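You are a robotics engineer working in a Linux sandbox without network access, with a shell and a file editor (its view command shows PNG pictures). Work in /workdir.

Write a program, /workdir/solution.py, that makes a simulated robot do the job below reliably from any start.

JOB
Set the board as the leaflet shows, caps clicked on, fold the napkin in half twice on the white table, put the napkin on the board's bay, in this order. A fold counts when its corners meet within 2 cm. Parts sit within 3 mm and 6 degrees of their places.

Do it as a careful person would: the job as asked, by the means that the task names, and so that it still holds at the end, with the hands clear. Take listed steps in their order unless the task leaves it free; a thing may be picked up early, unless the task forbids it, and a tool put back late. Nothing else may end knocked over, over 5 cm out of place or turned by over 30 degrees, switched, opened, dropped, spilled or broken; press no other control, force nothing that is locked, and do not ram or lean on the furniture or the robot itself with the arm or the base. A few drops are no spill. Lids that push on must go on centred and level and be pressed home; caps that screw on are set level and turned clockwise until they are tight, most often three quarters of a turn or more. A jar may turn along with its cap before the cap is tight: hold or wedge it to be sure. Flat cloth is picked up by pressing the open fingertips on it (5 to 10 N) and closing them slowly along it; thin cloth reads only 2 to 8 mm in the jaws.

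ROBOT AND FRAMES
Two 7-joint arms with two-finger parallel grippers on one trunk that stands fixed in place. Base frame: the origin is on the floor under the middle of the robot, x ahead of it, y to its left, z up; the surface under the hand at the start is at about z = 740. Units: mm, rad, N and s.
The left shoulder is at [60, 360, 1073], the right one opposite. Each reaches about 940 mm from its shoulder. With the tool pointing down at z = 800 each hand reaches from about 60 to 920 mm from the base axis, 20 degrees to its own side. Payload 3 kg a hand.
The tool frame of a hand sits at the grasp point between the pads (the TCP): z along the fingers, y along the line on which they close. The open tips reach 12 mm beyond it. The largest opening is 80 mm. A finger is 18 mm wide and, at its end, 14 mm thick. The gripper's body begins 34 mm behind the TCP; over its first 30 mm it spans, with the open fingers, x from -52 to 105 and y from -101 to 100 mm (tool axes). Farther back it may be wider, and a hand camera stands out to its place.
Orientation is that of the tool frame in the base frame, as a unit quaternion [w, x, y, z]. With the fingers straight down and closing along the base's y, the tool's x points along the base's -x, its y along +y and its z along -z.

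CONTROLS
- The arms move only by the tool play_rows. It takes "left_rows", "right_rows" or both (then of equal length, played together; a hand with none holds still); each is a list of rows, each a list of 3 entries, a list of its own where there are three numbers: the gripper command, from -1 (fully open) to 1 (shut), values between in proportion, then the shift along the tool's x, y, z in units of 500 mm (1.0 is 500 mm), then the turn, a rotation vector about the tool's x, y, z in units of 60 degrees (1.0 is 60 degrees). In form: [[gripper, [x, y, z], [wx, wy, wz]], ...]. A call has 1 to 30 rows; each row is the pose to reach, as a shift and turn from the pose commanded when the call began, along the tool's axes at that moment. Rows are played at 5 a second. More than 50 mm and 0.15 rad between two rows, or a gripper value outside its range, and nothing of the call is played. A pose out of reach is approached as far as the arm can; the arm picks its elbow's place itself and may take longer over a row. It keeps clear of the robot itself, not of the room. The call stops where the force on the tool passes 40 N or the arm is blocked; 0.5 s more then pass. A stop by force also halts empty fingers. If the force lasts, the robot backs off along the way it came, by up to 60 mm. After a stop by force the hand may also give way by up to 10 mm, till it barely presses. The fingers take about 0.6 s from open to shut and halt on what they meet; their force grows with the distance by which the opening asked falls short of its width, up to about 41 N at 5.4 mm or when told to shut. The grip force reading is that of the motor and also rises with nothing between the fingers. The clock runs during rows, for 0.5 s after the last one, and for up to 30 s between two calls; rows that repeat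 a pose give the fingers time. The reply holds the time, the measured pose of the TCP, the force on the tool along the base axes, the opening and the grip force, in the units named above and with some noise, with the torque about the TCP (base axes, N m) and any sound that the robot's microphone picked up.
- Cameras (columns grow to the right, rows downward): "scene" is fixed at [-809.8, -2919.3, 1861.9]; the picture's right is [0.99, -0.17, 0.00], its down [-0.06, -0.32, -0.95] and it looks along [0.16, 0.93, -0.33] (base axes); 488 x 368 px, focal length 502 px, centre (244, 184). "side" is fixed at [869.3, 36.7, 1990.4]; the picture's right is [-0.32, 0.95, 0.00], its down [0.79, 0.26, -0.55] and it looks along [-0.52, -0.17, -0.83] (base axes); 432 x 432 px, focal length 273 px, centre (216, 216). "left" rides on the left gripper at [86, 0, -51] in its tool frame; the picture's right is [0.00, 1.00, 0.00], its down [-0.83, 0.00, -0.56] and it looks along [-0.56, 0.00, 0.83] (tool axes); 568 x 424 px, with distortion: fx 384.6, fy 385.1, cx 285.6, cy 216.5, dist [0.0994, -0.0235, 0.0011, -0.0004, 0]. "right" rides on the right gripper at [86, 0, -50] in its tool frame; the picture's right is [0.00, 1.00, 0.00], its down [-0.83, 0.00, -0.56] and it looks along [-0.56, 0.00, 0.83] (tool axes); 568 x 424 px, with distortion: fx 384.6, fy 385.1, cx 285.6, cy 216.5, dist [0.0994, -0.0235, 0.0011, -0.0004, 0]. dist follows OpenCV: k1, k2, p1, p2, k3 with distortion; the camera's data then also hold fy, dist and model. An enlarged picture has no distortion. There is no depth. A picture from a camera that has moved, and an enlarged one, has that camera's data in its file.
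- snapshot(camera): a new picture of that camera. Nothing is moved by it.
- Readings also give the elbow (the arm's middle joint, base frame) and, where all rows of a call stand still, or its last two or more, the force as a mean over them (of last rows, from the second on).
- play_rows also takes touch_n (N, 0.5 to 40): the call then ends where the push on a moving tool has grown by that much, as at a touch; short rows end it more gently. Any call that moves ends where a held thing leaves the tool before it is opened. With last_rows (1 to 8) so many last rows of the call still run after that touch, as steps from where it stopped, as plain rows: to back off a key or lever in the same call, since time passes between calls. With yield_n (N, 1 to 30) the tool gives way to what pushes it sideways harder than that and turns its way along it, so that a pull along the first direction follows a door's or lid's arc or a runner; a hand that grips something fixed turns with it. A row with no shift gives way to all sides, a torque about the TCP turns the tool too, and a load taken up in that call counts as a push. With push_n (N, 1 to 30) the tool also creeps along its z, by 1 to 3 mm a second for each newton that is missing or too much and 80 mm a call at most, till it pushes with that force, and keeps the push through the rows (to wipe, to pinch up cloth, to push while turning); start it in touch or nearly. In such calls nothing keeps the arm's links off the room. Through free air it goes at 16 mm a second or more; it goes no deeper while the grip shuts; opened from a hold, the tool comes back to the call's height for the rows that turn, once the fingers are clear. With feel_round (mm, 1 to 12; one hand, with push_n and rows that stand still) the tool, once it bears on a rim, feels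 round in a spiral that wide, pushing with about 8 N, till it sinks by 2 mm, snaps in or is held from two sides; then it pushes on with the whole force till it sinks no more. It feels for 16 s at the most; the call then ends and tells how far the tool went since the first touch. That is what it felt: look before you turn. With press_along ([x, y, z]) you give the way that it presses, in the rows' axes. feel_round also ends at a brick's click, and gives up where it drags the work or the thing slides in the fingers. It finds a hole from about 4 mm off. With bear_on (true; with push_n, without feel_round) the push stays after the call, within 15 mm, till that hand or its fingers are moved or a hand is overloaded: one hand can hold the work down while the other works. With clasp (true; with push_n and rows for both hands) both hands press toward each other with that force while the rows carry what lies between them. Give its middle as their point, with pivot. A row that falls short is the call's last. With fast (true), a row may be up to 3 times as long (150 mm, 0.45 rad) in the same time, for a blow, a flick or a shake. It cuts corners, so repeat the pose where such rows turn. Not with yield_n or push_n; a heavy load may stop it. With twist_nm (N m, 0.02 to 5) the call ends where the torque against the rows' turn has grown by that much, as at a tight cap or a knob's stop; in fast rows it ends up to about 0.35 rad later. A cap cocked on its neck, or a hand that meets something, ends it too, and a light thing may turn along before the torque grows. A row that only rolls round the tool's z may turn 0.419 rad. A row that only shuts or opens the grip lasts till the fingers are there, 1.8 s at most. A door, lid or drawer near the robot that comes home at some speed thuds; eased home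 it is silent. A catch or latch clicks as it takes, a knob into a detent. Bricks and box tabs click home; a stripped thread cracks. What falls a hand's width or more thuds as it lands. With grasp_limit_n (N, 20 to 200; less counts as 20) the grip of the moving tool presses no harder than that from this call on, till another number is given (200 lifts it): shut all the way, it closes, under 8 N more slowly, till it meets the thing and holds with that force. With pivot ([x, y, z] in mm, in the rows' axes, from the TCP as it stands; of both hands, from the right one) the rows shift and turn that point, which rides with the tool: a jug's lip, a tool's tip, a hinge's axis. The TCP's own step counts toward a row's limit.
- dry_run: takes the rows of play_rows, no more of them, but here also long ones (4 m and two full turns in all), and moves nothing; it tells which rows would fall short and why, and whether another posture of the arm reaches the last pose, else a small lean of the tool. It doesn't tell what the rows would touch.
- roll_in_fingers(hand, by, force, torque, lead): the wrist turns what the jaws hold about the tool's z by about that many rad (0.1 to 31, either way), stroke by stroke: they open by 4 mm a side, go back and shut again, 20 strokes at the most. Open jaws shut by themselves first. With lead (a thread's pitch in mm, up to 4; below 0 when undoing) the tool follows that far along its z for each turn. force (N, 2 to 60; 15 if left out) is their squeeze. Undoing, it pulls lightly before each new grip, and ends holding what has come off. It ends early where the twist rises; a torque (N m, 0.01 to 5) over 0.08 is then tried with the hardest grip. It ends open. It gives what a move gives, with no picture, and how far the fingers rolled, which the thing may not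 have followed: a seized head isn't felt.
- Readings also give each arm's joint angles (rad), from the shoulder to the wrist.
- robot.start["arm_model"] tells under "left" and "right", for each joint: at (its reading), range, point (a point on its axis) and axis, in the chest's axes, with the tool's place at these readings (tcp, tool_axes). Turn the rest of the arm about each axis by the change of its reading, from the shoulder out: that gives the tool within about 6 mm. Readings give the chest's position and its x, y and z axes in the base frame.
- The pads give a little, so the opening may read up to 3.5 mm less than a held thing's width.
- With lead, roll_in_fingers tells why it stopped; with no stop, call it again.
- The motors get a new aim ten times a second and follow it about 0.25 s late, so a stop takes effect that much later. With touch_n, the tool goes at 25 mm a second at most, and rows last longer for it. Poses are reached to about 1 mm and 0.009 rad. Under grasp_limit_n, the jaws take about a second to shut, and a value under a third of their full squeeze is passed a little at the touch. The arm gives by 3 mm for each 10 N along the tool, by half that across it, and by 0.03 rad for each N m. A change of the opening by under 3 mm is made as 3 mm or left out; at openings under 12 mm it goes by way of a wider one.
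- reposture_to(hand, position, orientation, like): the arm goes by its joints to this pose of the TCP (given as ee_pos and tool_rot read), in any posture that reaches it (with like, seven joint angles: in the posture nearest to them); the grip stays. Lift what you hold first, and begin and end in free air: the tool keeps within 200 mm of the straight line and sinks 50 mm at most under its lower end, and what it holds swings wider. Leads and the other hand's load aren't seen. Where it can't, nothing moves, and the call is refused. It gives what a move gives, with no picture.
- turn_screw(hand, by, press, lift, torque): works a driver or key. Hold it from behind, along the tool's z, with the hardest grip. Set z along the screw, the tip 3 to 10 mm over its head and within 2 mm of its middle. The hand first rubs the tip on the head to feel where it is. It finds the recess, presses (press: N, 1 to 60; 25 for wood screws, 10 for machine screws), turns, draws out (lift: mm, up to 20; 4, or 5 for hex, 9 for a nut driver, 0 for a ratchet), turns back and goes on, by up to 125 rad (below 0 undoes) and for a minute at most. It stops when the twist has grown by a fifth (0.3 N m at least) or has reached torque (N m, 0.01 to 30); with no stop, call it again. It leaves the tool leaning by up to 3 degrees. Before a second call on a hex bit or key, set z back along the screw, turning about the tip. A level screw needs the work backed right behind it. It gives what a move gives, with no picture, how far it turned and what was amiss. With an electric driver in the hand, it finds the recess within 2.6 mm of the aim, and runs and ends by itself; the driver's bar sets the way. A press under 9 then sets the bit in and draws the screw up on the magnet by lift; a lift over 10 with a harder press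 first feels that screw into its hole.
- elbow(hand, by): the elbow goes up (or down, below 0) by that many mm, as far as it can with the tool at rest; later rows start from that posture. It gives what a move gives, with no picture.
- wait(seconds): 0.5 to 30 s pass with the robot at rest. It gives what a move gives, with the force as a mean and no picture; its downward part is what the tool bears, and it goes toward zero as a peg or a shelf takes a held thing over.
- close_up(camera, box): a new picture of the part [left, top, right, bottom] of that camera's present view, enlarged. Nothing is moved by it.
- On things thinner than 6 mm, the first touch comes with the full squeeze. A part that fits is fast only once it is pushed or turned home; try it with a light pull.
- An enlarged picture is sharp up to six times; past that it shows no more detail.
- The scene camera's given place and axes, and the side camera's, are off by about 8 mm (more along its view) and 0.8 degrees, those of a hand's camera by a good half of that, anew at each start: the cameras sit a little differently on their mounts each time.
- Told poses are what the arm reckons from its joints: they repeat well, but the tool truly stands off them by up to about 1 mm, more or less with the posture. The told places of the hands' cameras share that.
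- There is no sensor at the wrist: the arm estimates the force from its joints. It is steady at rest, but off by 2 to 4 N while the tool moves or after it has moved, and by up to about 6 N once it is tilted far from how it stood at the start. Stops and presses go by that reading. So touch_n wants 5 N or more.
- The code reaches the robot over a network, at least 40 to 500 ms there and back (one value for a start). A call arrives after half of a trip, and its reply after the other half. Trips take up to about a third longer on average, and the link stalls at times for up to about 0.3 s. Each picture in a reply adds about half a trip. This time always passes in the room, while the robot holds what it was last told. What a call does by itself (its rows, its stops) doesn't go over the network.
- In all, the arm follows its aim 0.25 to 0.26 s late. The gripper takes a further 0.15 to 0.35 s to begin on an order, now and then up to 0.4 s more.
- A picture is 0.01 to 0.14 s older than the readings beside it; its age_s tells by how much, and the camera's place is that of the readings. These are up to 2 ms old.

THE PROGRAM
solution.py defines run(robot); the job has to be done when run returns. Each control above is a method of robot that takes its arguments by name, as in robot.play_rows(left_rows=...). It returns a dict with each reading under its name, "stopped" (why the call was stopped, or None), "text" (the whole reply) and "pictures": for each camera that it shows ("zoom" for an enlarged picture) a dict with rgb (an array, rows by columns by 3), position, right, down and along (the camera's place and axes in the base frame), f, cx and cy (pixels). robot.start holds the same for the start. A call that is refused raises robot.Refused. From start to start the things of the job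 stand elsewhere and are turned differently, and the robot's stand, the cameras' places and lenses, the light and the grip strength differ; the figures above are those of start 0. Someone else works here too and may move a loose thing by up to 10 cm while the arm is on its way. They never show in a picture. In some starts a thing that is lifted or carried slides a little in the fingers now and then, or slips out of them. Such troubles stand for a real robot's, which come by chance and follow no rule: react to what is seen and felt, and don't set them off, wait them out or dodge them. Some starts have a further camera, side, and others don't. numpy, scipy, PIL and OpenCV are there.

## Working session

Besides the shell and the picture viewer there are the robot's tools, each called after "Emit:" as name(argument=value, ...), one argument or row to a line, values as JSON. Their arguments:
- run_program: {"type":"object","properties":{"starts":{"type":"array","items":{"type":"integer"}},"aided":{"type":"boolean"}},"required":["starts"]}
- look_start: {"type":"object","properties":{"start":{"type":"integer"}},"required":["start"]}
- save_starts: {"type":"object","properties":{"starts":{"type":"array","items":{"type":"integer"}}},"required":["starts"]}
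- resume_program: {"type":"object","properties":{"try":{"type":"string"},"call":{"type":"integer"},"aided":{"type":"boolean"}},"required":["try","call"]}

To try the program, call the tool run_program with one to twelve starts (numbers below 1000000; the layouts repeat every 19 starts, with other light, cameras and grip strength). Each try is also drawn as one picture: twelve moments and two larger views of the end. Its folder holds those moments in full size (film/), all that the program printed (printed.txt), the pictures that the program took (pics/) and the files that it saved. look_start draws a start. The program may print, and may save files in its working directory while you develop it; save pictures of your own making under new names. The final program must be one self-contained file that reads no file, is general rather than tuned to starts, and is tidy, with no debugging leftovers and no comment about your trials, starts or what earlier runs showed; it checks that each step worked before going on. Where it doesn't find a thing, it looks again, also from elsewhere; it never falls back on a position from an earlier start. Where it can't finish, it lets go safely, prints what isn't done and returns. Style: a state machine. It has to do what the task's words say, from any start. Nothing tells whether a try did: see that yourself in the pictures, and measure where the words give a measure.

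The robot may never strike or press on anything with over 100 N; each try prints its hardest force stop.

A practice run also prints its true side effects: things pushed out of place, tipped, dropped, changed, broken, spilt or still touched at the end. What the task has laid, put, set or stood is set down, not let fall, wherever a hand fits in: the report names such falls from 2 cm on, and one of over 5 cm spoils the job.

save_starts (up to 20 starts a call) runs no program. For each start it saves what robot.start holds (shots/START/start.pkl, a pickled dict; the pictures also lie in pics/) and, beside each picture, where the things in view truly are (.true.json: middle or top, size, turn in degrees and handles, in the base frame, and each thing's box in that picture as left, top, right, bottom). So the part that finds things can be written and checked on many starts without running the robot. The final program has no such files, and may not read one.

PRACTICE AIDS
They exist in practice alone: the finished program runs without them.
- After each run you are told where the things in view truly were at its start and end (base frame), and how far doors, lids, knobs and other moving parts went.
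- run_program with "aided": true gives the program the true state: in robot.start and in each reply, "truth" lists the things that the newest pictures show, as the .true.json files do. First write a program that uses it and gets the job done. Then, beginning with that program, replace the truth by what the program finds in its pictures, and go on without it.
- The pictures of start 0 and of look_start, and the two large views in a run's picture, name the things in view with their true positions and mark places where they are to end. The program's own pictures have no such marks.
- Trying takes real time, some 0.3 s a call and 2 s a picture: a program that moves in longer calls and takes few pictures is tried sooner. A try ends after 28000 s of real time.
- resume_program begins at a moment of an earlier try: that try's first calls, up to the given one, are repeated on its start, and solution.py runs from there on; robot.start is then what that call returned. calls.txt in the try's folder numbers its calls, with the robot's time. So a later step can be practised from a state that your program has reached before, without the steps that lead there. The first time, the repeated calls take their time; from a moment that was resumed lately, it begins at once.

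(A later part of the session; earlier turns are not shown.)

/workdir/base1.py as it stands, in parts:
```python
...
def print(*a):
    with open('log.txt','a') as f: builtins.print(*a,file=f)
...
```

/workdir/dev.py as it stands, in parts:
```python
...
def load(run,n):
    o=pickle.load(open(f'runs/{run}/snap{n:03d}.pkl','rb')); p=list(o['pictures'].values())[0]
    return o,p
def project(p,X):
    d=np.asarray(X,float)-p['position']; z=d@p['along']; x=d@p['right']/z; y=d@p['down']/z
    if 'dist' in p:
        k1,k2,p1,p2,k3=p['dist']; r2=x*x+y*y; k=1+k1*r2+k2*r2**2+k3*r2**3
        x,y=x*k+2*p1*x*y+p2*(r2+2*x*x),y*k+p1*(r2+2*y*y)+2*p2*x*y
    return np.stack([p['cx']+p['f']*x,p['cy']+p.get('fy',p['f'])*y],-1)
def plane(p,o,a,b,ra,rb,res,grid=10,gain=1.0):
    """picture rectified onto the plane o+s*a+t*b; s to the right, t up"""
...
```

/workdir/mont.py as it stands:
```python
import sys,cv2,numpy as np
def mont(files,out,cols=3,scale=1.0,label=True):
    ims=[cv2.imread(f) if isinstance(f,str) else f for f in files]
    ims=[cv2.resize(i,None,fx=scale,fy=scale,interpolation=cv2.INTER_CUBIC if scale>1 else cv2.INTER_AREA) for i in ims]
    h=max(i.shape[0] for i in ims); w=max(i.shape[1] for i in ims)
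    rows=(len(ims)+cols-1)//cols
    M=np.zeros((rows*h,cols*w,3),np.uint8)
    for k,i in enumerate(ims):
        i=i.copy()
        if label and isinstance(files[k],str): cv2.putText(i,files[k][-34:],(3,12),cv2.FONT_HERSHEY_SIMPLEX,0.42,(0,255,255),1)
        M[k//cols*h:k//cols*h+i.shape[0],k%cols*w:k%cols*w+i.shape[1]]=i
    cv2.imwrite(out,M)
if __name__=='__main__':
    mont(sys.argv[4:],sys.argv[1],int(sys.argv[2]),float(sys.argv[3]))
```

Emit:
run_program(
  starts=[542,543,544,545,546,547,548,549,550,558],
  aided=true,
)

```text
start 542: the program ran to its end; ended at 117 s after 93 calls; force stops 0; side effects: none; picture: runs/030_start542/film.png
truly, at the start (base frame, mm): small martini glass middle [777.0, 265.0, 796.0], turned -62.0 degrees; copper cup middle [772.0, -4.0, 761.0], turned 90.0 degrees; olive dish middle [559.0, -376.0, 753.0], turned -140.0 degrees; vermouth atomiser middle [779.0, -314.0, 778.0], turned -68.0 degrees; small carafe middle [703.0, -343.0, 784.0], turned -47.0 degrees; carafe stopper middle [820.0, 55.0, 752.0], turned 27.0 degrees; atomiser cap middle [630.0, -24.0, 752.0], turned 112.0 degrees; napkin middle [581.0, 178.0, 740.0], its own corners [[454.0, 320.0, 741.0], [438.0, 61.0, 742.0], [700.0, 41.0, 741.0], [716.0, 300.0, 741.0]], 100% lying open; white table top [775.0, 410.0, 740.0], turned 90.0 degrees; board's bay top [550.0, -160.0, 753.0], turned -90.0 degrees; martini board middle [615.0, -160.0, 751.0], turned -90.0 degrees; small holder middle [760.0, 104.0, 746.0], turned -90.0 degrees; lemon bitters bottle middle [625.0, -495.0, 792.0], turned 12.0 degrees; plum bitters bottle middle [707.0, -495.0, 792.0], turned 12.0 degrees; orange bitters bottle middle [790.0, -495.0, 792.0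], turned 0.0 degrees
truly, at the end (base frame, mm): small martini glass middle [777.0, 265.0, 796.0], turned -62.0 degrees; copper cup middle [772.0, -4.0, 761.0], turned 90.0 degrees; olive dish middle [559.0, -376.0, 753.0], turned -140.0 degrees; vermouth atomiser middle [779.0, -314.0, 778.0], turned -68.0 degrees; small carafe middle [703.0, -343.0, 784.0], turned -47.0 degrees; carafe stopper middle [820.0, 55.0, 752.0], turned 27.0 degrees; atomiser cap middle [630.0, -24.0, 752.0], turned 112.0 degrees; napkin middle [581.0, 178.0, 740.0], its own corners [[454.0, 320.0, 741.0], [438.0, 61.0, 742.0], [700.0, 41.0, 741.0], [716.0, 300.0, 741.0]], 100% lying open; white table top [775.0, 410.0, 740.0], turned 90.0 degrees; board's bay top [550.0, -160.0, 753.0], turned -90.0 degrees; red dust cap middle [512.0, -570.0, 757.0], turned 90.0 degrees; blue dust cap middle [512.0, -520.0, 757.0], turned 90.0 degrees; yellow dust cap middle [512.0, -620.0, 757.0], turned 90.0 degrees; green dasher middle [564.0, -570.0, 772.0], turned 90.0 degrees; orange dasher middle [564.0, -520.0, 772.0], turned 90.0 degrees; purple dasher middle [564.0, -620.0, 772.0], turned 90.0 degrees

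start 543: the program ran to its end; ended at 121 s after 93 calls; force stops 0; side effects: none; picture: runs/030_start543/film.png
truly, at the start (base frame, mm): small martini glass middle [633.0, 299.0, 796.0], turned -55.0 degrees; copper cup middle [674.0, -1.0, 761.0], turned 172.0 degrees; olive dish middle [507.0, -335.0, 753.0], turned 180.0 degrees; vermouth atomiser middle [647.0, -304.0, 778.0], turned 41.0 degrees; small carafe middle [742.0, -359.0, 784.0], turned -57.0 degrees; carafe stopper middle [535.0, 109.0, 753.0], turned 116.0 degrees; atomiser cap middle [726.0, -186.0, 752.0], turned -120.0 degrees; napkin middle [478.0, 105.0, 740.0], its own corners [[345.0, 241.0, 741.0], [341.0, -19.0, 742.0], [604.0, -26.0, 741.0], [608.0, 234.0, 741.0]], 100% lying open; white table top [675.0, 410.0, 740.0], turned 90.0 degrees; board's bay top [450.0, -160.0, 753.0], turned -90.0 degrees; plum bitters bottle middle [607.0, -495.0, 792.0], turned 12.0 degrees; lemon bitters bottle middle [525.0, -495.0, 792.0], turned 12.0 degrees; martini board middle [515.0, -160.0, 751.0], turned -90.0 degrees; orange bitters bottle middle [690.0, -495.0, 792.0], turned 0.0 degrees; small holder middle [660.0, 104.0, 746.0], turned -90.0 degrees; leaflet middle [896.0, -90.0, 873.0], turned -96.0 degrees
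truly, at the end (base frame, mm): small martini glass middle [633.0, 299.0, 796.0], turned -55.0 degrees; copper cup middle [674.0, -1.0, 761.0], turned 172.0 degrees; olive dish middle [507.0, -335.0, 753.0], turned 180.0 degrees; vermouth atomiser middle [647.0, -304.0, 778.0], turned 41.0 degrees; small carafe middle [742.0, -359.0, 784.0], turned -57.0 degrees; carafe stopper middle [535.0, 109.0, 753.0], turned 116.0 degrees; atomiser cap middle [726.0, -186.0, 752.0], turned -120.0 degrees; napkin middle [478.0, 105.0, 740.0], its own corners [[345.0, 241.0, 741.0], [341.0, -19.0, 742.0], [604.0, -26.0, 741.0], [608.0, 234.0, 741.0]], 100% lying open; white table top [675.0, 410.0, 740.0], turned 90.0 degrees; board's bay top [450.0, -160.0, 753.0], turned -90.0 degrees; green dasher middle [464.0, -570.0, 772.0], turned 90.0 degrees; orange dasher middle [464.0, -520.0, 772.0], turned 90.0 degrees; lemon bitters bottle middle [525.0, -495.0, 792.0], turned 12.0 degrees; red dust cap middle [412.0, -570.0, 757.0], turned 90.0 degrees; purple dasher middle [464.0, -620.0, 772.0], turned 90.0 degrees; blue dust cap middle [412.0, -520.0, 757.0], turned 90.0 degrees

start 544: the program ran to its end; ended at 108 s after 93 calls; force stops 0; side effects: none; picture: runs/030_start544/film.png
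truly, at the start (base frame, mm): small martini glass middle [812.0, 380.0, 796.0], turned -36.0 degrees; copper cup middle [639.0, 455.0, 761.0], turned 118.0 degrees; olive dish middle [650.0, -183.0, 753.0], turned 70.0 degrees; vermouth atomiser middle [487.0, -179.0, 778.0], turned -68.0 degrees; small carafe middle [782.0, -111.0, 784.0], turned 27.0 degrees; carafe stopper middle [611.0, 302.0, 753.0], turned 10.0 degrees; atomiser cap middle [621.0, 189.0, 753.0], turned -64.0 degrees; napkin middle [528.0, 255.0, 740.0], its own corners [[395.0, 391.0, 741.0], [391.0, 131.0, 742.0], [654.0, 124.0, 741.0], [657.0, 384.0, 741.0]], 100% lying open; white table top [725.0, 560.0, 740.0], turned 90.0 degrees; board's bay top [500.0, -10.0, 753.0], turned -90.0 degrees; small holder middle [710.0, 254.0, 746.0], turned -90.0 degrees; plum bitters bottle middle [657.0, -345.0, 792.0], turned 12.0 degrees; lemon bitters bottle middle [575.0, -345.0, 792.0], turned 12.0 degrees; orange bitters bottle middle [740.0, -345.0, 792.0], turned 0.0 degrees; martini board middle [565.0, -10.0, 751.0], turned -90.0 degrees; leaflet middle [951.0, 12.0, 873.0], turned -88.0 degrees
truly, at the end (base frame, mm): small martini glass middle [812.0, 380.0, 796.0], turned -36.0 degrees; copper cup middle [639.0, 455.0, 761.0], turned 118.0 degrees; olive dish middle [650.0, -183.0, 753.0], turned 70.0 degrees; vermouth atomiser middle [487.0, -179.0, 778.0], turned -68.0 degrees; small carafe middle [782.0, -111.0, 784.0], turned 27.0 degrees; carafe stopper middle [611.0, 302.0, 753.0], turned 10.0 degrees; atomiser cap middle [621.0, 189.0, 753.0], turned -64.0 degrees; napkin middle [528.0, 255.0, 740.0], its own corners [[395.0, 391.0, 741.0], [391.0, 131.0, 742.0], [654.0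, 124.0, 741.0], [657.0, 384.0, 741.0]], 100% lying open; white table top [725.0, 560.0, 740.0], turned 90.0 degrees; board's bay top [500.0, -10.0, 753.0], turned -90.0 degrees; orange dust cap middle [462.0, -570.0, 757.0], turned 90.0 degrees; purple dust cap middle [462.0, -520.0, 757.0], turned 90.0 degrees; blue dasher middle [514.0, -570.0, 772.0], turned 90.0 degrees; red dasher middle [514.0, -520.0, 772.0], turned 90.0 degrees; yellow dust cap middle [462.0, -470.0, 757.0], turned 90.0 degrees; purple dasher middle [514.0, -470.0, 772.0], turned 90.0 degrees

start 545: the program ran to its end; ended at 125 s after 93 calls; force stops 0; side effects: none; picture: runs/030_start545/film.png
truly, at the start (base frame, mm): small martini glass middle [751.0, 230.0, 796.0], turned 16.0 degrees; copper cup middle [781.0, -97.0, 761.0], turned -85.0 degrees; olive dish middle [721.0, -369.0, 753.0], turned -98.0 degrees; vermouth atomiser middle [473.0, -394.0, 778.0], turned 84.0 degrees; small carafe middle [647.0, -380.0, 784.0], turned 137.0 degrees; carafe stopper middle [798.0, 10.0, 752.0], turned -53.0 degrees; atomiser cap middle [597.0, 19.0, 753.0], turned 128.0 degrees; napkin middle [528.0, 55.0, 740.0], its own corners [[395.0, 191.0, 741.0], [391.0, -69.0, 742.0], [654.0, -76.0, 741.0], [658.0, 184.0, 741.0]], 100% lying open; white table top [725.0, 360.0, 740.0], turned 90.0 degrees; board's bay top [500.0, -210.0, 753.0], turned -90.0 degrees; small holder middle [710.0, 54.0, 746.0], turned -90.0 degrees; martini board middle [565.0, -210.0, 751.0], turned -90.0 degrees; lemon bitters bottle middle [575.0, -545.0, 792.0], turned 12.0 degrees; plum bitters bottle middle [657.0, -545.0, 792.0], turned 12.0 degrees; orange bitters bottle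 middle [740.0, -545.0, 792.0], turned 0.0 degrees
truly, at the end (base frame, mm): small martini glass middle [751.0, 230.0, 796.0], turned 16.0 degrees; copper cup middle [781.0, -97.0, 761.0], turned -85.0 degrees; olive dish middle [721.0, -369.0, 753.0], turned -98.0 degrees; vermouth atomiser middle [473.0, -394.0, 778.0], turned 84.0 degrees; small carafe middle [647.0, -380.0, 784.0], turned 137.0 degrees; carafe stopper middle [798.0, 10.0, 752.0], turned -53.0 degrees; atomiser cap middle [597.0, 19.0, 753.0], turned 128.0 degrees; napkin middle [528.0, 55.0, 740.0], its own corners [[395.0, 191.0, 741.0], [391.0, -69.0, 742.0], [654.0, -76.0, 741.0], [658.0, 184.0, 741.0]], 100% lying open; white table top [725.0, 360.0, 740.0], turned 90.0 degrees; board's bay top [500.0, -210.0, 753.0], turned -90.0 degrees; blue dust cap middle [462.0, -570.0, 757.0], turned 90.0 degrees; orange dasher middle [514.0, -570.0, 772.0], turned 90.0 degrees; red dust cap middle [462.0, -620.0, 757.0], turned 90.0 degrees; green dasher middle [514.0, -620.0, 772.0], turned 90.0 degrees; lemon bitters bottle middle [575.0, -545.0, 792.0], turned 12.0 degrees; yellow dust cap middle [462.0, -670.0, 757.0], turned 90.0 degrees

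start 546: the program ran to its end; ended at 120 s after 93 calls; force stops 0; side effects: none; picture: runs/030_start546/film.png
truly, at the start (base frame, mm): small martini glass middle [802.0, 279.0, 796.0], turned -32.0 degrees; copper cup middle [676.0, 400.0, 761.0], turned 44.0 degrees; olive dish middle [590.0, -276.0, 753.0], turned -87.0 degrees; vermouth atomiser middle [513.0, -299.0, 778.0], turned 52.0 degrees; small carafe middle [731.0, -273.0, 784.0], turned 60.0 degrees; carafe stopper middle [743.0, 54.0, 752.0], turned 101.0 degrees; atomiser cap middle [608.0, 111.0, 753.0], turned -43.0 degrees; napkin middle [528.0, 155.0, 740.0], its own corners [[395.0, 291.0, 741.0], [391.0, 31.0, 742.0], [654.0, 24.0, 741.0], [658.0, 284.0, 741.0]], 100% lying open; white table top [725.0, 460.0, 740.0], turned 90.0 degrees; board's bay top [500.0, -110.0, 753.0], turned -90.0 degrees; martini board middle [565.0, -110.0, 751.0], turned -90.0 degrees; small holder middle [710.0, 154.0, 746.0], turned -90.0 degrees; lemon bitters bottle middle [575.0, -445.0, 792.0], turned 12.0 degrees; plum bitters bottle middle [657.0, -445.0, 792.0], turned 12.0 degrees; orange bitters bottle middle [740.0, -445.0, 792.0], turned 0.0 degrees; leaflet middle [890.0, -81.0, 873.0], turned -86.0 degrees
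truly, at the end (base frame, mm): small martini glass middle [802.0, 279.0, 796.0], turned -32.0 degrees; copper cup middle [676.0, 400.0, 761.0], turned 44.0 degrees; olive dish middle [590.0, -276.0, 753.0], turned -87.0 degrees; vermouth atomiser middle [513.0, -299.0, 778.0], turned 52.0 degrees; small carafe middle [731.0, -273.0, 784.0], turned 60.0 degrees; carafe stopper middle [743.0, 54.0, 752.0], turned 101.0 degrees; atomiser cap middle [608.0, 111.0, 753.0], turned -43.0 degrees; napkin middle [528.0, 155.0, 740.0], its own corners [[395.0, 291.0, 741.0], [391.0, 31.0, 742.0], [654.0, 24.0, 741.0], [658.0, 284.0, 741.0]], 100% lying open; board's bay top [500.0, -110.0, 753.0], turned -90.0 degrees; yellow dust cap middle [462.0, -570.0, 757.0], turned 90.0 degrees; red dust cap middle [462.0, -520.0, 757.0], turned 90.0 degrees; purple dasher middle [514.0, -570.0, 772.0], turned 90.0 degrees; green dasher middle [514.0, -520.0, 772.0], turned 90.0 degrees; purple dust cap middle [462.0, -620.0, 757.0], turned 90.0 degrees; red dasher middle [514.0, -620.0, 772.0], turned 90.0 degrees; blue dust cap middle [462.0, -470.0, 757.0], turned 90.0 degrees

start 547: the program ran to its end; ended at 115 s after 93 calls; force stops 0; side effects: none; picture: runs/030_start547/film.png
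truly, at the start (base frame, mm): small martini glass middle [805.0, 214.0, 796.0], turned -99.0 degrees; copper cup middle [682.0, 279.0, 761.0], turned -130.0 degrees; olive dish middle [631.0, -314.0, 753.0], turned 82.0 degrees; vermouth atomiser middle [446.0, -314.0, 778.0], turned -17.0 degrees; small carafe middle [789.0, -329.0, 784.0], turned 131.0 degrees; carafe stopper middle [757.0, 6.0, 752.0], turned -134.0 degrees; atomiser cap middle [707.0, 86.0, 753.0], turned 8.0 degrees; napkin middle [578.0, 105.0, 740.0], its own corners [[445.0, 241.0, 741.0], [441.0, -19.0, 742.0], [704.0, -26.0, 741.0], [708.0, 234.0, 741.0]], 100% lying open; white table top [775.0, 410.0, 740.0], turned 90.0 degrees; board's bay top [550.0, -160.0, 753.0], turned -90.0 degrees; small holder middle [760.0, 104.0, 746.0], turned -90.0 degrees; martini board middle [615.0, -160.0, 751.0], turned -90.0 degrees; lemon bitters bottle middle [625.0, -495.0, 792.0], turned 12.0 degrees; orange dasher middle [564.0, -520.0, 772.0], turned 90.0 degrees; blue dust cap middle [512.0, -520.0, 757.0], turned 90.0 degrees; plum bitters bottle middle [707.0, -495.0, 792.0], turned 12.0 degrees
truly, at the end (base frame, mm): small martini glass middle [805.0, 214.0, 796.0], turned -99.0 degrees; copper cup middle [682.0, 279.0, 761.0], turned -130.0 degrees; olive dish middle [631.0, -314.0, 753.0], turned 82.0 degrees; vermouth atomiser middle [446.0, -314.0, 778.0], turned -17.0 degrees; small carafe middle [789.0, -329.0, 784.0], turned 131.0 degrees; carafe stopper middle [757.0, 6.0, 752.0], turned -134.0 degrees; atomiser cap middle [707.0, 86.0, 753.0], turned 8.0 degrees; napkin middle [578.0, 105.0, 740.0], its own corners [[445.0, 241.0, 741.0], [441.0, -19.0, 742.0], [704.0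, -26.0, 741.0], [708.0, 234.0, 741.0]], 100% lying open; white table top [775.0, 410.0, 740.0], turned 90.0 degrees; board's bay top [550.0, -160.0, 753.0], turned -90.0 degrees; red dust cap middle [512.0, -570.0, 757.0], turned 90.0 degrees; blue dust cap middle [512.0, -520.0, 757.0], turned 90.0 degrees; yellow dust cap middle [512.0, -620.0, 757.0], turned 90.0 degrees; green dasher middle [564.0, -570.0, 772.0], turned 90.0 degrees; orange dasher middle [564.0, -520.0, 772.0], turned 90.0 degrees; purple dasher middle [564.0, -620.0, 772.0], turned 90.0 degrees

start 548: the program ran to its end; ended at 128 s after 93 calls; force stops 0; side effects: none; picture: runs/030_start548/film.png
truly, at the start (base frame, mm): small martini glass middle [696.0, 198.0, 796.0], turned 175.0 degrees; copper cup middle [587.0, -7.0, 761.0], turned 92.0 degrees; olive dish middle [484.0, -322.0, 753.0], turned -49.0 degrees; vermouth atomiser middle [308.0, -356.0, 778.0], turned -62.0 degrees; small carafe middle [617.0, -333.0, 784.0], turned -51.0 degrees; carafe stopper middle [480.0, 108.0, 753.0], turned -177.0 degrees; atomiser cap middle [530.0, 204.0, 753.0], turned -122.0 degrees; napkin middle [428.0, 105.0, 740.0], its own corners [[295.0, 241.0, 741.0], [291.0, -19.0, 742.0], [554.0, -26.0, 741.0], [558.0, 234.0, 741.0]], 100% lying open; white table top [625.0, 410.0, 740.0], turned 90.0 degrees; board's bay top [400.0, -160.0, 753.0], turned -90.0 degrees; plum bitters bottle middle [557.0, -495.0, 792.0], turned 12.0 degrees; lemon bitters bottle middle [475.0, -495.0, 792.0], turned 12.0 degrees; small holder middle [610.0, 104.0, 746.0], turned -90.0 degrees; orange bitters bottle middle [640.0, -495.0, 792.0], turned 0.0 degrees; martini board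 middle [465.0, -160.0, 751.0], turned -90.0 degrees; leaflet middle [768.0, -132.0, 873.0], turned -92.0 degrees
truly, at the end (base frame, mm): small martini glass middle [696.0, 198.0, 796.0], turned 175.0 degrees; copper cup middle [587.0, -7.0, 761.0], turned 92.0 degrees; olive dish middle [484.0, -322.0, 753.0], turned -49.0 degrees; vermouth atomiser middle [308.0, -356.0, 778.0], turned -62.0 degrees; small carafe middle [617.0, -333.0, 784.0], turned -51.0 degrees; carafe stopper middle [480.0, 108.0, 753.0], turned -177.0 degrees; atomiser cap middle [530.0, 204.0, 753.0], turned -122.0 degrees; napkin middle [428.0, 105.0, 740.0], its own corners [[295.0, 241.0, 741.0], [291.0, -19.0, 742.0], [554.0, -26.0, 741.0], [558.0, 234.0, 741.0]], 100% lying open; white table top [625.0, 410.0, 740.0], turned 90.0 degrees; board's bay top [400.0, -160.0, 753.0], turned -90.0 degrees; lemon bitters bottle middle [475.0, -495.0, 792.0], turned 12.0 degrees; green dasher middle [414.0, -570.0, 772.0], turned 90.0 degrees; orange dasher middle [414.0, -520.0, 772.0], turned 90.0 degrees; purple dasher middle [414.0, -620.0, 772.0], turned 90.0 degrees; green t-shirt middle [454.0, 601.0, 753.0], its own corners (two of the hem, then the upper outer ends) [[649.0, 376.0, 742.0], [649.0, 796.0, 741.0], [329.0, 855.0, 752.0], [344.0, 368.0, 776.0]], the middle of its top edge [317.0, 611.0, 743.0], 45% lying open; plum bitters bottle middle [557.0, -495.0, 792.0], turned 12.0 degrees

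start 549: the program ran to its end; ended at 110 s after 93 calls; force stops 0; side effects: none; picture: runs/030_start549/film.png
truly, at the start (base frame, mm): small martini glass middle [758.0, 90.0, 796.0], turned 47.0 degrees; copper cup middle [646.0, 294.0, 761.0], turned 114.0 degrees; olive dish middle [359.0, -368.0, 753.0], turned 112.0 degrees; vermouth atomiser middle [708.0, -418.0, 778.0], turned 26.0 degrees; small carafe middle [433.0, -362.0, 784.0], turned 0.0 degrees; carafe stopper middle [641.0, 171.0, 752.0], turned 93.0 degrees; atomiser cap middle [642.0, 218.0, 752.0], turned 118.0 degrees; napkin middle [461.0, 66.0, 740.0], its own corners [[313.0, 186.0, 741.0], [340.0, -73.0, 742.0], [601.0, -49.0, 741.0], [575.0, 209.0, 741.0]], 100% lying open; white table top [675.0, 360.0, 740.0], turned 90.0 degrees; board's bay top [450.0, -210.0, 753.0], turned -90.0 degrees; martini board middle [515.0, -210.0, 751.0], turned -90.0 degrees; small holder middle [660.0, 54.0, 746.0], turned -90.0 degrees; lemon bitters bottle middle [525.0, -545.0, 792.0], turned 12.0 degrees; plum bitters bottle middle [607.0, -545.0, 792.0], turned 12.0 degrees; orange bitters bottle middle [690.0, -545.0, 792.0], turned 0.0 degrees
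truly, at the end (base frame, mm): small martini glass middle [758.0, 90.0, 796.0], turned 47.0 degrees; copper cup middle [646.0, 294.0, 761.0], turned 114.0 degrees; olive dish middle [359.0, -368.0, 753.0], turned 112.0 degrees; vermouth atomiser middle [708.0, -418.0, 778.0], turned 26.0 degrees; small carafe middle [433.0, -362.0, 784.0], turned 0.0 degrees; carafe stopper middle [641.0, 171.0, 752.0], turned 93.0 degrees; atomiser cap middle [642.0, 218.0, 752.0], turned 118.0 degrees; napkin middle [461.0, 66.0, 740.0], its own corners [[313.0, 186.0, 741.0], [340.0, -73.0, 742.0], [601.0, -49.0, 741.0], [575.0, 209.0, 741.0]], 100% lying open; white table top [675.0, 360.0, 740.0], turned 90.0 degrees; board's bay top [450.0, -210.0, 753.0], turned -90.0 degrees; lemon bitters bottle middle [525.0, -545.0, 792.0], turned 12.0 degrees; orange dasher middle [464.0, -570.0, 772.0], turned 90.0 degrees; blue dust cap middle [412.0, -570.0, 757.0], turned 90.0 degrees; green dasher middle [464.0, -620.0, 772.0], turned 90.0 degrees; red dust cap middle [412.0, -620.0, 757.0], turned 90.0 degrees; purple dasher middle [464.0, -670.0, 772.0], turned 90.0 degrees

start 550: the program ran to its end; ended at 104 s after 93 calls; force stops 0; side effects: none; picture: runs/030_start550/film.png
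truly, at the start (base frame, mm): small martini glass middle [757.0, 372.0, 796.0], turned 76.0 degrees; copper cup middle [750.0, 109.0, 761.0], turned 95.0 degrees; olive dish middle [524.0, -258.0, 753.0], turned 114.0 degrees; vermouth atomiser middle [830.0, -224.0, 778.0], turned -42.0 degrees; small carafe middle [685.0, -211.0, 784.0], turned -136.0 degrees; carafe stopper middle [667.0, 71.0, 752.0], turned 81.0 degrees; atomiser cap middle [837.0, 261.0, 752.0], turned 7.0 degrees; napkin middle [572.0, 264.0, 740.0], its own corners [[426.0, 386.0, 741.0], [448.0, 127.0, 742.0], [710.0, 146.0, 741.0], [688.0, 405.0, 741.0]], 100% lying open; white table top [775.0, 510.0, 740.0], turned 90.0 degrees; board's bay top [550.0, -60.0, 753.0], turned -90.0 degrees; lemon bitters bottle middle [625.0, -395.0, 792.0], turned 12.0 degrees; plum bitters bottle middle [707.0, -395.0, 792.0], turned 12.0 degrees; martini board middle [615.0, -60.0, 751.0], turned -90.0 degrees; orange bitters bottle middle [790.0, -395.0, 792.0], turned 0.0 degrees; small holder middle [760.0, 204.0, 746.0], turned -90.0 degrees
truly, at the end (base frame, mm): small martini glass middle [757.0, 372.0, 796.0], turned 76.0 degrees; copper cup middle [750.0, 109.0, 761.0], turned 95.0 degrees; olive dish middle [524.0, -258.0, 753.0], turned 114.0 degrees; vermouth atomiser middle [830.0, -224.0, 778.0], turned -42.0 degrees; small carafe middle [685.0, -211.0, 784.0], turned -136.0 degrees; atomiser cap middle [837.0, 261.0, 752.0], turned 7.0 degrees; napkin middle [572.0, 264.0, 740.0], its own corners [[426.0, 386.0, 741.0], [448.0, 127.0, 742.0], [710.0, 146.0, 741.0], [688.0, 405.0, 741.0]], 100% lying open; white table top [775.0, 510.0, 740.0], turned 90.0 degrees; board's bay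 top [550.0, -60.0, 753.0], turned -90.0 degrees; purple dust cap middle [512.0, -570.0, 757.0], turned 90.0 degrees; yellow dust cap middle [512.0, -520.0, 757.0], turned 90.0 degrees; orange dust cap middle [512.0, -620.0, 757.0], turned 90.0 degrees; red dasher middle [564.0, -570.0, 772.0], turned 90.0 degrees; red dust cap middle [512.0, -470.0, 757.0], turned 90.0 degrees; purple dasher middle [564.0, -520.0, 772.0], turned 90.0 degrees; blue dasher middle [564.0, -620.0, 772.0], turned 90.0 degrees

start 558: the program ran to its end; ended at 126 s after 93 calls; force stops 0; side effects: none; picture: runs/030_start558/film.png
truly, at the start (base frame, mm): small martini glass middle [716.0, 170.0, 796.0], turned 74.0 degrees; copper cup middle [680.0, 8.0, 761.0], turned 87.0 degrees; olive dish middle [425.0, -388.0, 753.0], turned -1.0 degrees; vermouth atomiser middle [556.0, -375.0, 778.0], turned 139.0 degrees; small carafe middle [633.0, -383.0, 784.0], turned -142.0 degrees; napkin middle [406.0, 65.0, 740.0], its own corners [[285.0, 212.0, 741.0], [259.0, -47.0, 742.0], [520.0, -76.0, 741.0], [546.0, 182.0, 741.0]], 100% lying open; white table top [625.0, 360.0, 740.0], turned 90.0 degrees; board's bay top [400.0, -210.0, 753.0], turned -90.0 degrees; small holder middle [603.0, 88.0, 746.0], turned -77.0 degrees; martini board middle [465.0, -210.0, 751.0], turned -90.0 degrees; plum bitters bottle middle [557.0, -545.0, 792.0], turned 12.0 degrees; orange bitters bottle middle [640.0, -545.0, 792.0], turned 0.0 degrees; lemon bitters bottle middle [475.0, -545.0, 792.0], turned 12.0 degrees; leaflet middle [841.0, -189.0, 873.0], turned -93.0 degrees
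truly, at the end (base frame, mm): small martini glass middle [716.0, 170.0, 796.0], turned 74.0 degrees; copper cup middle [680.0, 8.0, 761.0], turned 87.0 degrees; olive dish middle [425.0, -388.0, 753.0], turned -1.0 degrees; vermouth atomiser middle [556.0, -375.0, 778.0], turned 139.0 degrees; small carafe middle [633.0, -383.0, 784.0], turned -142.0 degrees; atomiser cap middle [588.0, 165.0, 750.0], turned -163.0 degrees; napkin middle [406.0, 65.0, 740.0], its own corners [[285.0, 212.0, 741.0], [259.0, -47.0, 742.0], [520.0, -76.0, 741.0], [546.0, 182.0, 741.0]], 100% lying open; white table top [625.0, 360.0, 740.0], turned 90.0 degrees; board's bay top [400.0, -210.0, 753.0], turned -90.0 degrees; lemon bitters bottle middle [475.0, -545.0, 792.0], turned 12.0 degrees; orange dasher middle [414.0, -570.0, 772.0], turned 90.0 degrees; green dasher middle [414.0, -620.0, 772.0], turned 90.0 degrees; plum bitters bottle middle [557.0, -545.0, 792.0], turned 12.0 degrees; green t-shirt middle [454.0, 551.0, 753.0], its own corners (two of the hem, then the upper outer ends) [[648.0, 326.0, 742.0], [649.0, 746.0, 741.0], [329.0, 805.0, 752.0], [344.0, 318.0, 776.0]], the middle of its top edge [317.0, 562.0, 743.0], 45% lying open; purple dasher middle [414.0, -670.0, 772.0], turned 90.0 degrees; red dasher middle [414.0, -720.0, 772.0], turned 90.0 degrees
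```

```bash
cd /workdir; grep -c "out of reach" runs/030*/log.txt | tr '\n' ' '; cat > ds.py <<'E'
from dev import *
def shots(run):
    S=[]
    for l in open(f'runs/{run}/log.txt'):
        if l.startswith('SHOT'):
            w=l.split(None,3); S.append((int(w[1]),w[2],w[3].strip()))
    return S
def truth(run): return pickle.load(open(f'runs/{run}/truth.pkl','rb'))
RUNS=sorted(d[5:] for d in glob.glob('runs/029_*')+glob.glob('runs/030_*'))
GOOD=[r for r in RUNS if r[:3]=='030' or r[-3:] in('535','536','541')]
E
python - <<'E'
from ds import *
from mont import mont
ims=[]
for r in ('030_start543','030_start546','030_start558'):
  for tag in ['left survey','hover small martini glass','zoom small martini glass']:
    for n,h,t in shots(r):
      if tag in h+' '+t:
        o,p=load(r,n); im=p['rgb'][...,::-1].copy(); cv2.putText(im,str((r[-3:],n)),(4,20),0,0.7,(0,255,255),2); ims.append(im)
mont(ims,'v/a.png',4,0.85)
E
```

```text
runs/030_start542/log.txt:2 runs/030_start543/log.txt:0 runs/030_start544/log.txt:0 runs/030_start545/log.txt:4 runs/030_start546/log.txt:0 runs/030_start547/log.txt:2 runs/030_start548/log.txt:1 runs/030_start549/log.txt:1 runs/030_start550/log.txt:2 runs/030_start558/log.txt:0 
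```

View /workdir/v/a.png

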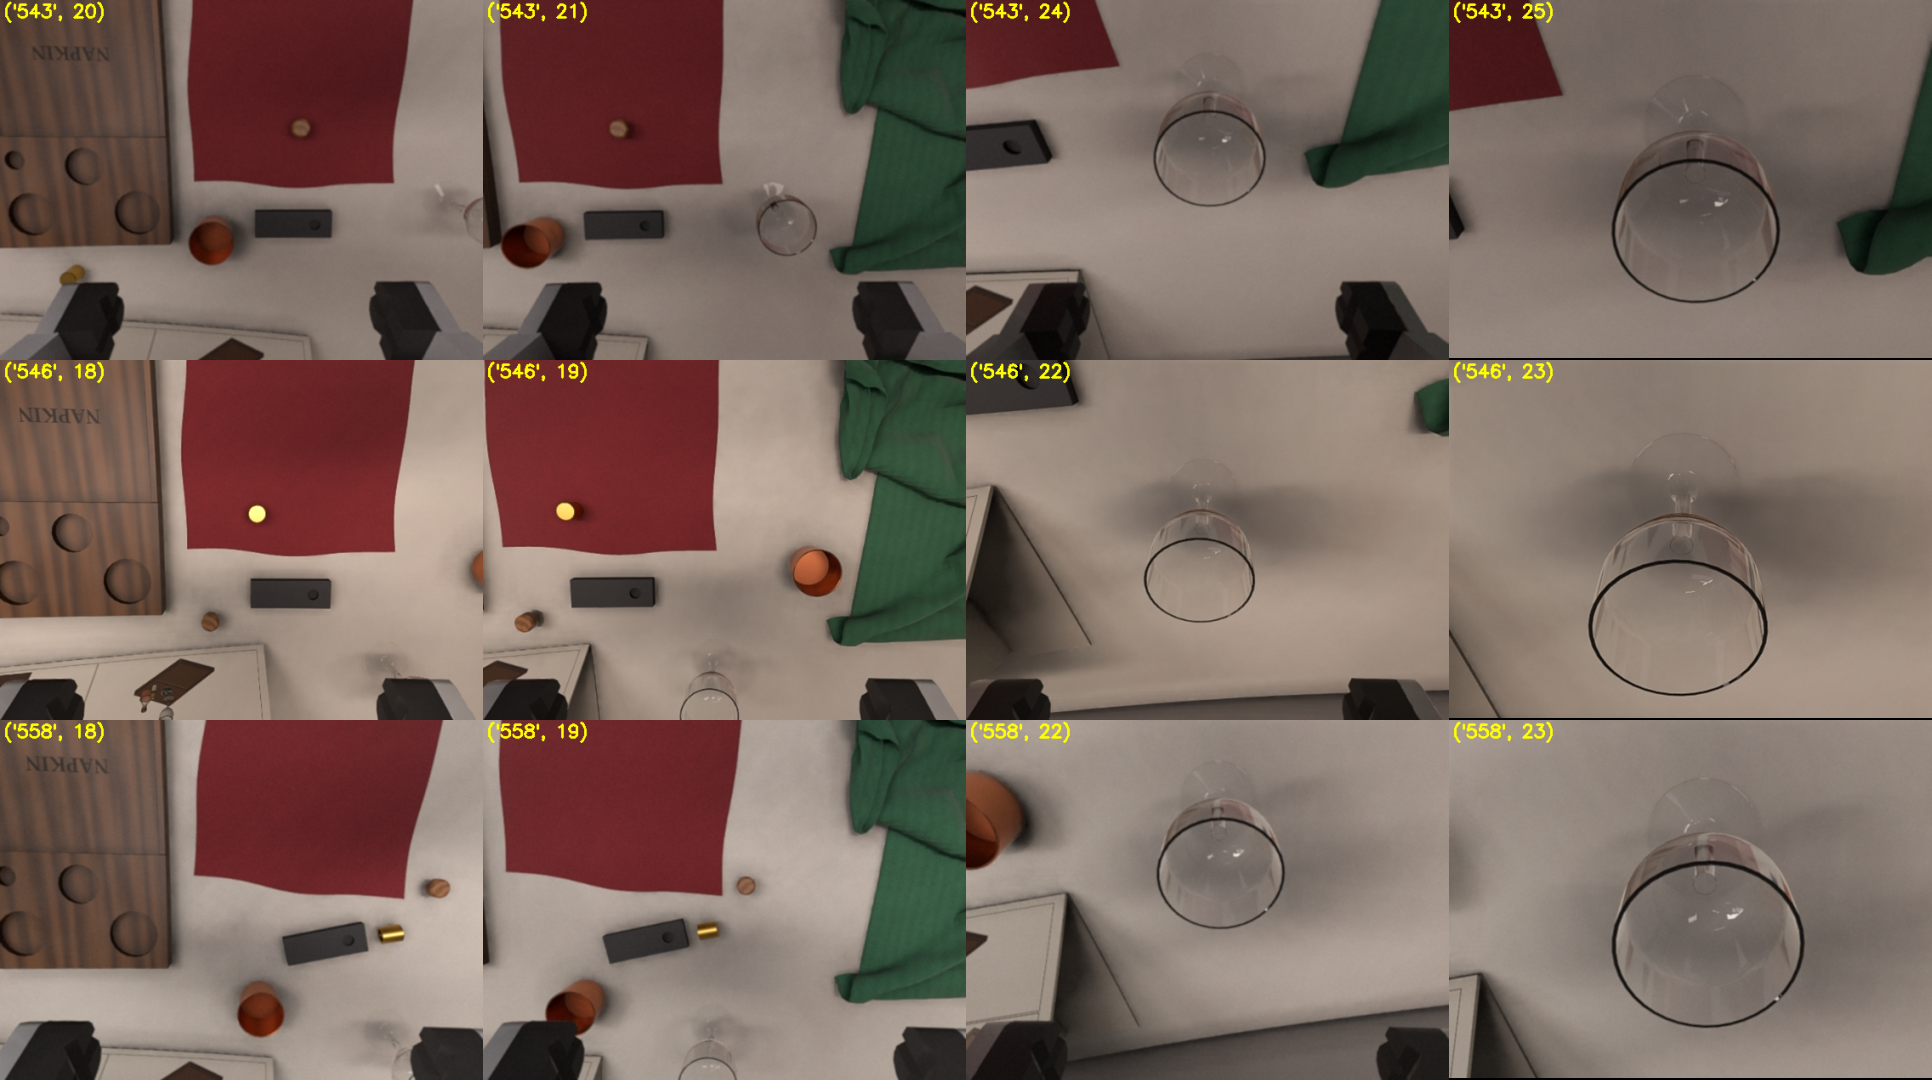

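```bash
cd /workdir; mkdir -p src; cat > cal0.py <<'E'
from ds import *
from scipy.optimize import least_squares
from scipy.ndimage import map_coordinates
def cam(p,m):
    R=np.stack([p['right'],p['down'],p['along']],1); u,_,vt=np.linalg.svd(R); R=u@vt
    q=dict(p); R2=R@Rot.from_rotvec(m[3:6]/1000).as_matrix(); q['position']=p['position']+R@m[:3]; q['right'],q['down'],q['along']=R2.T
    s=1+(m[6]/1000 if len(m)>6 else 0); q['f']=p['f']*s; q['fy']=p.get('fy',p['f'])*s
    return q
G0=np.array([126,66,28.5, 126,-64,27.5, 68,5,23, 60,-74,11.8, 29,-159,96.])
def model(G,c):
    """board frame points, tangents, kind; c = camera in board frame"""
    P=[];T=[];K=[]
    def line(a,b,z,k,n):
        a=np.array([*a,z],float);b=np.array([*b,z],float); t=np.linspace(0.03,0.97,n)[:,None]
        P.append(a+(b-a)*t);T.append(np.tile((b-a)/np.linalg.norm(b-a),(n,1)));K.append([k]*n)
    C=[(167.5,-105),(167.5,105),(-167.5,105),(-167.5,-105)]
    out=[c[0]>167.5,c[1]>105,c[0]<-167.5,c[1]<-105]
    for i in range(4): line(C[i],C[(i+1)%4],740 if out[i] else 762,1 if out[i] else 0,40)
    C=[(G[12],-G[14]),(G[12],G[14]),(G[13],G[14]),(G[13],-G[14])]
    for i in range(4): line(C[i],C[(i+1)%4],762,2,24)
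    for i in range(4):
        a=np.linspace(0,2*np.pi,40,endpoint=False); x,y,r=G[3*i:3*i+3]
        P.append(np.stack([x+r*np.cos(a),y+r*np.sin(a),762+0*a],1));T.append(np.stack([-np.sin(a),np.cos(a),0*a],1));K.append([3+i]*40)
    return np.concatenate(P),np.concatenate(T),np.concatenate(K)
def world(P,b):
    R=Rot.from_euler('z',b[2]/1000).as_matrix(); return P@R.T+[b[0],b[1],0],R
def match(p,gray,X,T,K,rad):
    uv=project(p,X); t=project(p,X+0.5*T)-uv; t/=np.linalg.norm(t,axis=1)[:,None]; n=np.stack([t[:,1],-t[:,0]],1)
    o=project(p,X+0.5*np.cross(T,[0,0,1]))-uv; n*=np.sign((n*o).sum(1))[:,None]
    s=np.arange(-rad-1,rad+1.01,0.5); S=uv[:,None]+n[:,None]*s[None,:,None]
    I=sum(map_coordinates(gray,[S[...,1]+k*t[:,1:],S[...,0]+k*t[:,:1]],order=1) for k in(-2,-1,0,1,2))/5
    g=(I[:,2:]-I[:,:-2]); s=s[1:-1]; i=g[:,1:-1].argmax(1)+1; r=np.arange(len(i))
    a,b,c=g[r,i-1],g[r,i],g[r,i+1]; d=s[i]+0.25*(a-c)/np.minimum(a-2*b+c,-1e-9)
    H,W=gray.shape; z=(X-p['position'])@p['along']
    ok=(uv[:,0]>4)&(uv[:,0]<W-5)&(uv[:,1]>4)&(uv[:,1]<H-5)&(z>20)&(b>=a)&(b>=c)&(b/I.mean(1)>0.12)
    if 'dist' in p: ok&=~((uv[:,1]>320)&(abs(uv[:,0]-285)>100))
    return uv+n*d[:,None],n,ok
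def calibrate(views,B,G,gam=1.0,fs=0.001,fitG=False):
    x=np.r_[B,0,np.zeros(7)]; grays=[cv2.GaussianBlur((p['rgb'].astype(np.float32)/255)**gam,(0,0),0.7).mean(2) for p in views]
    for rad in (30,12,5,3,2):
        obs=[]
        for p,g in zip(views,grays):
            q=cam(p,x[3:10]); c=q['position']-[*x[:2],0]; P,T,K=model(G,c); X,R=world(P,x[:3]); k=p['f']/385
            e,n,ok=match(q,g,X,T@R.T,K,rad*max(1,k*0.7))
            if rad>5: ok&=K<2
            obs.append((c,e,n,ok,K))
        def res(v):
            GG=v[10:] if fitG else G
            r=[((project(cam(p,v[3:10]),world(model(GG,c)[0],v[:3])[0])-e)*n).sum(1)[ok] for p,(c,e,n,ok,K) in zip(views,obs)]
            return np.concatenate(r+[v[3:6]/50,v[6:9]/80,v[9:10]/fs/10]+([(v[10:]-G)/20] if fitG else []))
        s=least_squares(res,np.r_[x[:10],G] if fitG else x,loss='cauchy',f_scale=max(0.3,rad/8)); x=s.x
        if fitG and rad<6: G=x[10:]
    K=np.concatenate([o[4][o[3]] for o in obs]); r=s.fun[:len(K)]
    return x,r,K
if __name__=='__main__':
  import sys
  gam=float(sys.argv[1]); fs=float(sys.argv[2]); Gs=[]
  for run in GOOD[3:11]:
    B=np.array(truth(run)['martini board']['centre'][:2])
    for h in('right','left'):
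        V=[load(run,n)[1] for n,hh,t in shots(run) if hh==h and t in('cal','survey','board','boardzoom','first')]
        x,r,K=calibrate(V,B,G0,gam,fs,True); Gs.append(x[10:])
        print(run[-3:],h[0],'dB',x[:2]-B,'yaw %.1f'%x[2],'m',x[3:10].round(1),'mad',np.array([np.median(abs(r[K==k])) for k in range(4)]),'bias',np.array([np.median(r[K==k]) for k in range(3)]))
  print(np.mean(Gs,0)); print(np.std(Gs,0))
E
time python cal0.py 1.0 30
```

```text
542 r dB [-1.48  0.1 ] yaw 1.3 m [-0.9  0.8 -5.   0.3  0.6  4.1  3. ] mad [0.1  0.34 0.15 0.15] bias [-0.01  0.34  0.03]
542 l dB [-1.31  0.82] yaw -2.5 m [ 1.   1.1 -3.4  1.8 -0.3  2.3  6. ] mad [0.15 0.57 0.21 0.13] bias [ 0.01  0.57 -0.01]
543 r dB [-0.02  1.29] yaw 3.5 m [-0.1 -1.  -4.4  2.2  8.1 -0.1 -1.4] mad [0.17 0.17 0.22 0.22] bias [-0.02  0.07  0.02]
543 l dB [0.25 0.93] yaw 4.7 m [-1.   2.6 -5.6 -4.7 -1.6  4.5 -6.7] mad [0.15 0.77 0.22 0.19] bias [0.02 0.77 0.05]
544 r dB [-0.57 -0.19] yaw -0.1 m [ 1.8  5.9 -6.2  7.8 -0.9  7.5  1. ] mad [0.15 0.17 0.19 0.23] bias [-0.05 -0.01  0.02]
544 l dB [-0.49  0.35] yaw 3.9 m [ 0.2  2.7 -3.7 -0.9  4.5  3.  -1.7] mad [0.13 0.43 0.32 0.22] bias [-0.01  0.43  0.03]
545 r dB [ 1.19 -1.22] yaw -0.5 m [ -2.2   3.1 -14.2  -2.8  10.8   8.6   6. ] mad [0.13 0.28 0.17 0.18] bias [-0.03  0.28 -0.  ]
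545 l dB [ 0.03 -1.04] yaw -4.9 m [  2.1  -1.4   2.5 -10.4  -1.1   8.7   9.7] mad [0.13 0.49 0.19 0.18] bias [-0.01  0.49  0.02]
546 r dB [ 0.75 -0.34] yaw -0.1 m [ 1.6  2.3 -2.3  4.3  6.   7.  -1.1] mad [0.17 0.38 0.21 0.19] bias [-0.06 -0.08  0.  ]
546 l dB [-0.09 -0.32] yaw 6.6 m [  2.3  -0.9  11.8   6.3   6.6  -6.  -12.4] mad [0.19 0.38 0.23 0.19] bias [0.   0.38 0.  ]
547 r dB [-0.31  0.37] yaw 2.5 m [-3.6  3.6  0.5 -5.2 -9.5 -6.5  5.6] mad [0.16 0.09 0.14 0.19] bias [-0.02  0.09 -0.01]
547 l dB [0.45 0.66] yaw -3.6 m [ -2.    4.8   5.2   0.2 -10.5   8.7  -5.2] mad [0.15 0.5  0.13 0.13] bias [-0.01  0.5   0.01]
548 r dB [ 0.85 -0.38] yaw -0.9 m [ 1.4  3.8  3.2 -9.1 -4.9  6.1  5.1] mad [0.2  0.3  0.17 0.21] bias [ 0.    0.27 -0.01]
548 l dB [ 1.49 -0.19] yaw 2.7 m [-2.5 -0.7 -4.8  7.2  1.9 -2.  -5.8] mad [0.17 0.38 0.28 0.23] bias [-0.01  0.38  0.06]
549 r dB [1.76 0.7 ] yaw 1.4 m [-1.1  0.3 -2.4  8.7  0.7  3.8  1.2] mad [0.19 0.29 0.18 0.15] bias [-0.07  0.13 -0.03]
549 l dB [1.26 0.22] yaw 0.8 m [-0.1 -0.8 -8.5  1.   4.9 -1.  -2.5] mad [0.24 0.45 0.21 0.19] bias [0.03 0.45 0.01]
[ 124.96   64.95   28.02  124.93  -62.03   26.96   65.89    4.99   22.6    57.91  -73.96   11.29   30.33 -160.01   97.39]
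[0.11 0.08 0.05 0.08 0.08 0.07 0.12 0.08 0.05 0.15 0.07 0.09 0.29 0.13 0.07]/workdir/cal0.py:35: RuntimeWarning: invalid value encountered in divide
  ok=(uv[:,0]>4)&(uv[:,0]<W-5)&(uv[:,1]>4)&(uv[:,1]<H-5)&(z>20)&(b>=a)&(b>=c)&(b/I.mean(1)>0.12)

real	0m51.485s
user	1m20.734s
sys	0m0.221s
```

```bash
cd /workdir; python - <<'E'
from ds import *
from mont import mont
T={'carafe':(714,-374,2,88,28),'atom':(561,-405,4,77,20),'dish':(473,-387,6,27,32),'cup':(731,-46,12,42,36),'stopper':(737,184,16,24,16),'glass':(814,234,18,112,36)}
ims=[]
for k,(x,y,n,h,r) in T.items():
    o,p=load('005_start6',n); d=np.array([x,y,740])-p['position']; u=d[:2]/np.linalg.norm(d[:2]); a=np.array([u[1],-u[0],0])
    res=(h+36)/900
    im=plane(p,[x,y,740],a,[0,0,1],(-r-4,r+4),(-16,h+20),res,grid=10 if h>30 else 5,gain=1.3); print(k,np.degrees(np.arctan2(-d[2],np.linalg.norm(d[:2]))),np.linalg.norm(d))
    ims.append(im[:898])
cv2.imwrite('v/a.png',np.hstack([ims[0],ims[1],ims[5]])); cv2.imwrite('v/b.png',cv2.resize(np.hstack([ims[2],ims[3],ims[4]]),None,fx=0.7,fy=0.7))
E
```

```text
carafe 33.13997654868037 323.03716504451927
atom 32.28027446075578 319.4389769580412
dish 28.523968788447732 307.62699816498554
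cup 29.929889054520924 310.8590838306
stopper 23.458647031856458 254.21573515421898
glass 29.519954238297125 344.41003179350054
```

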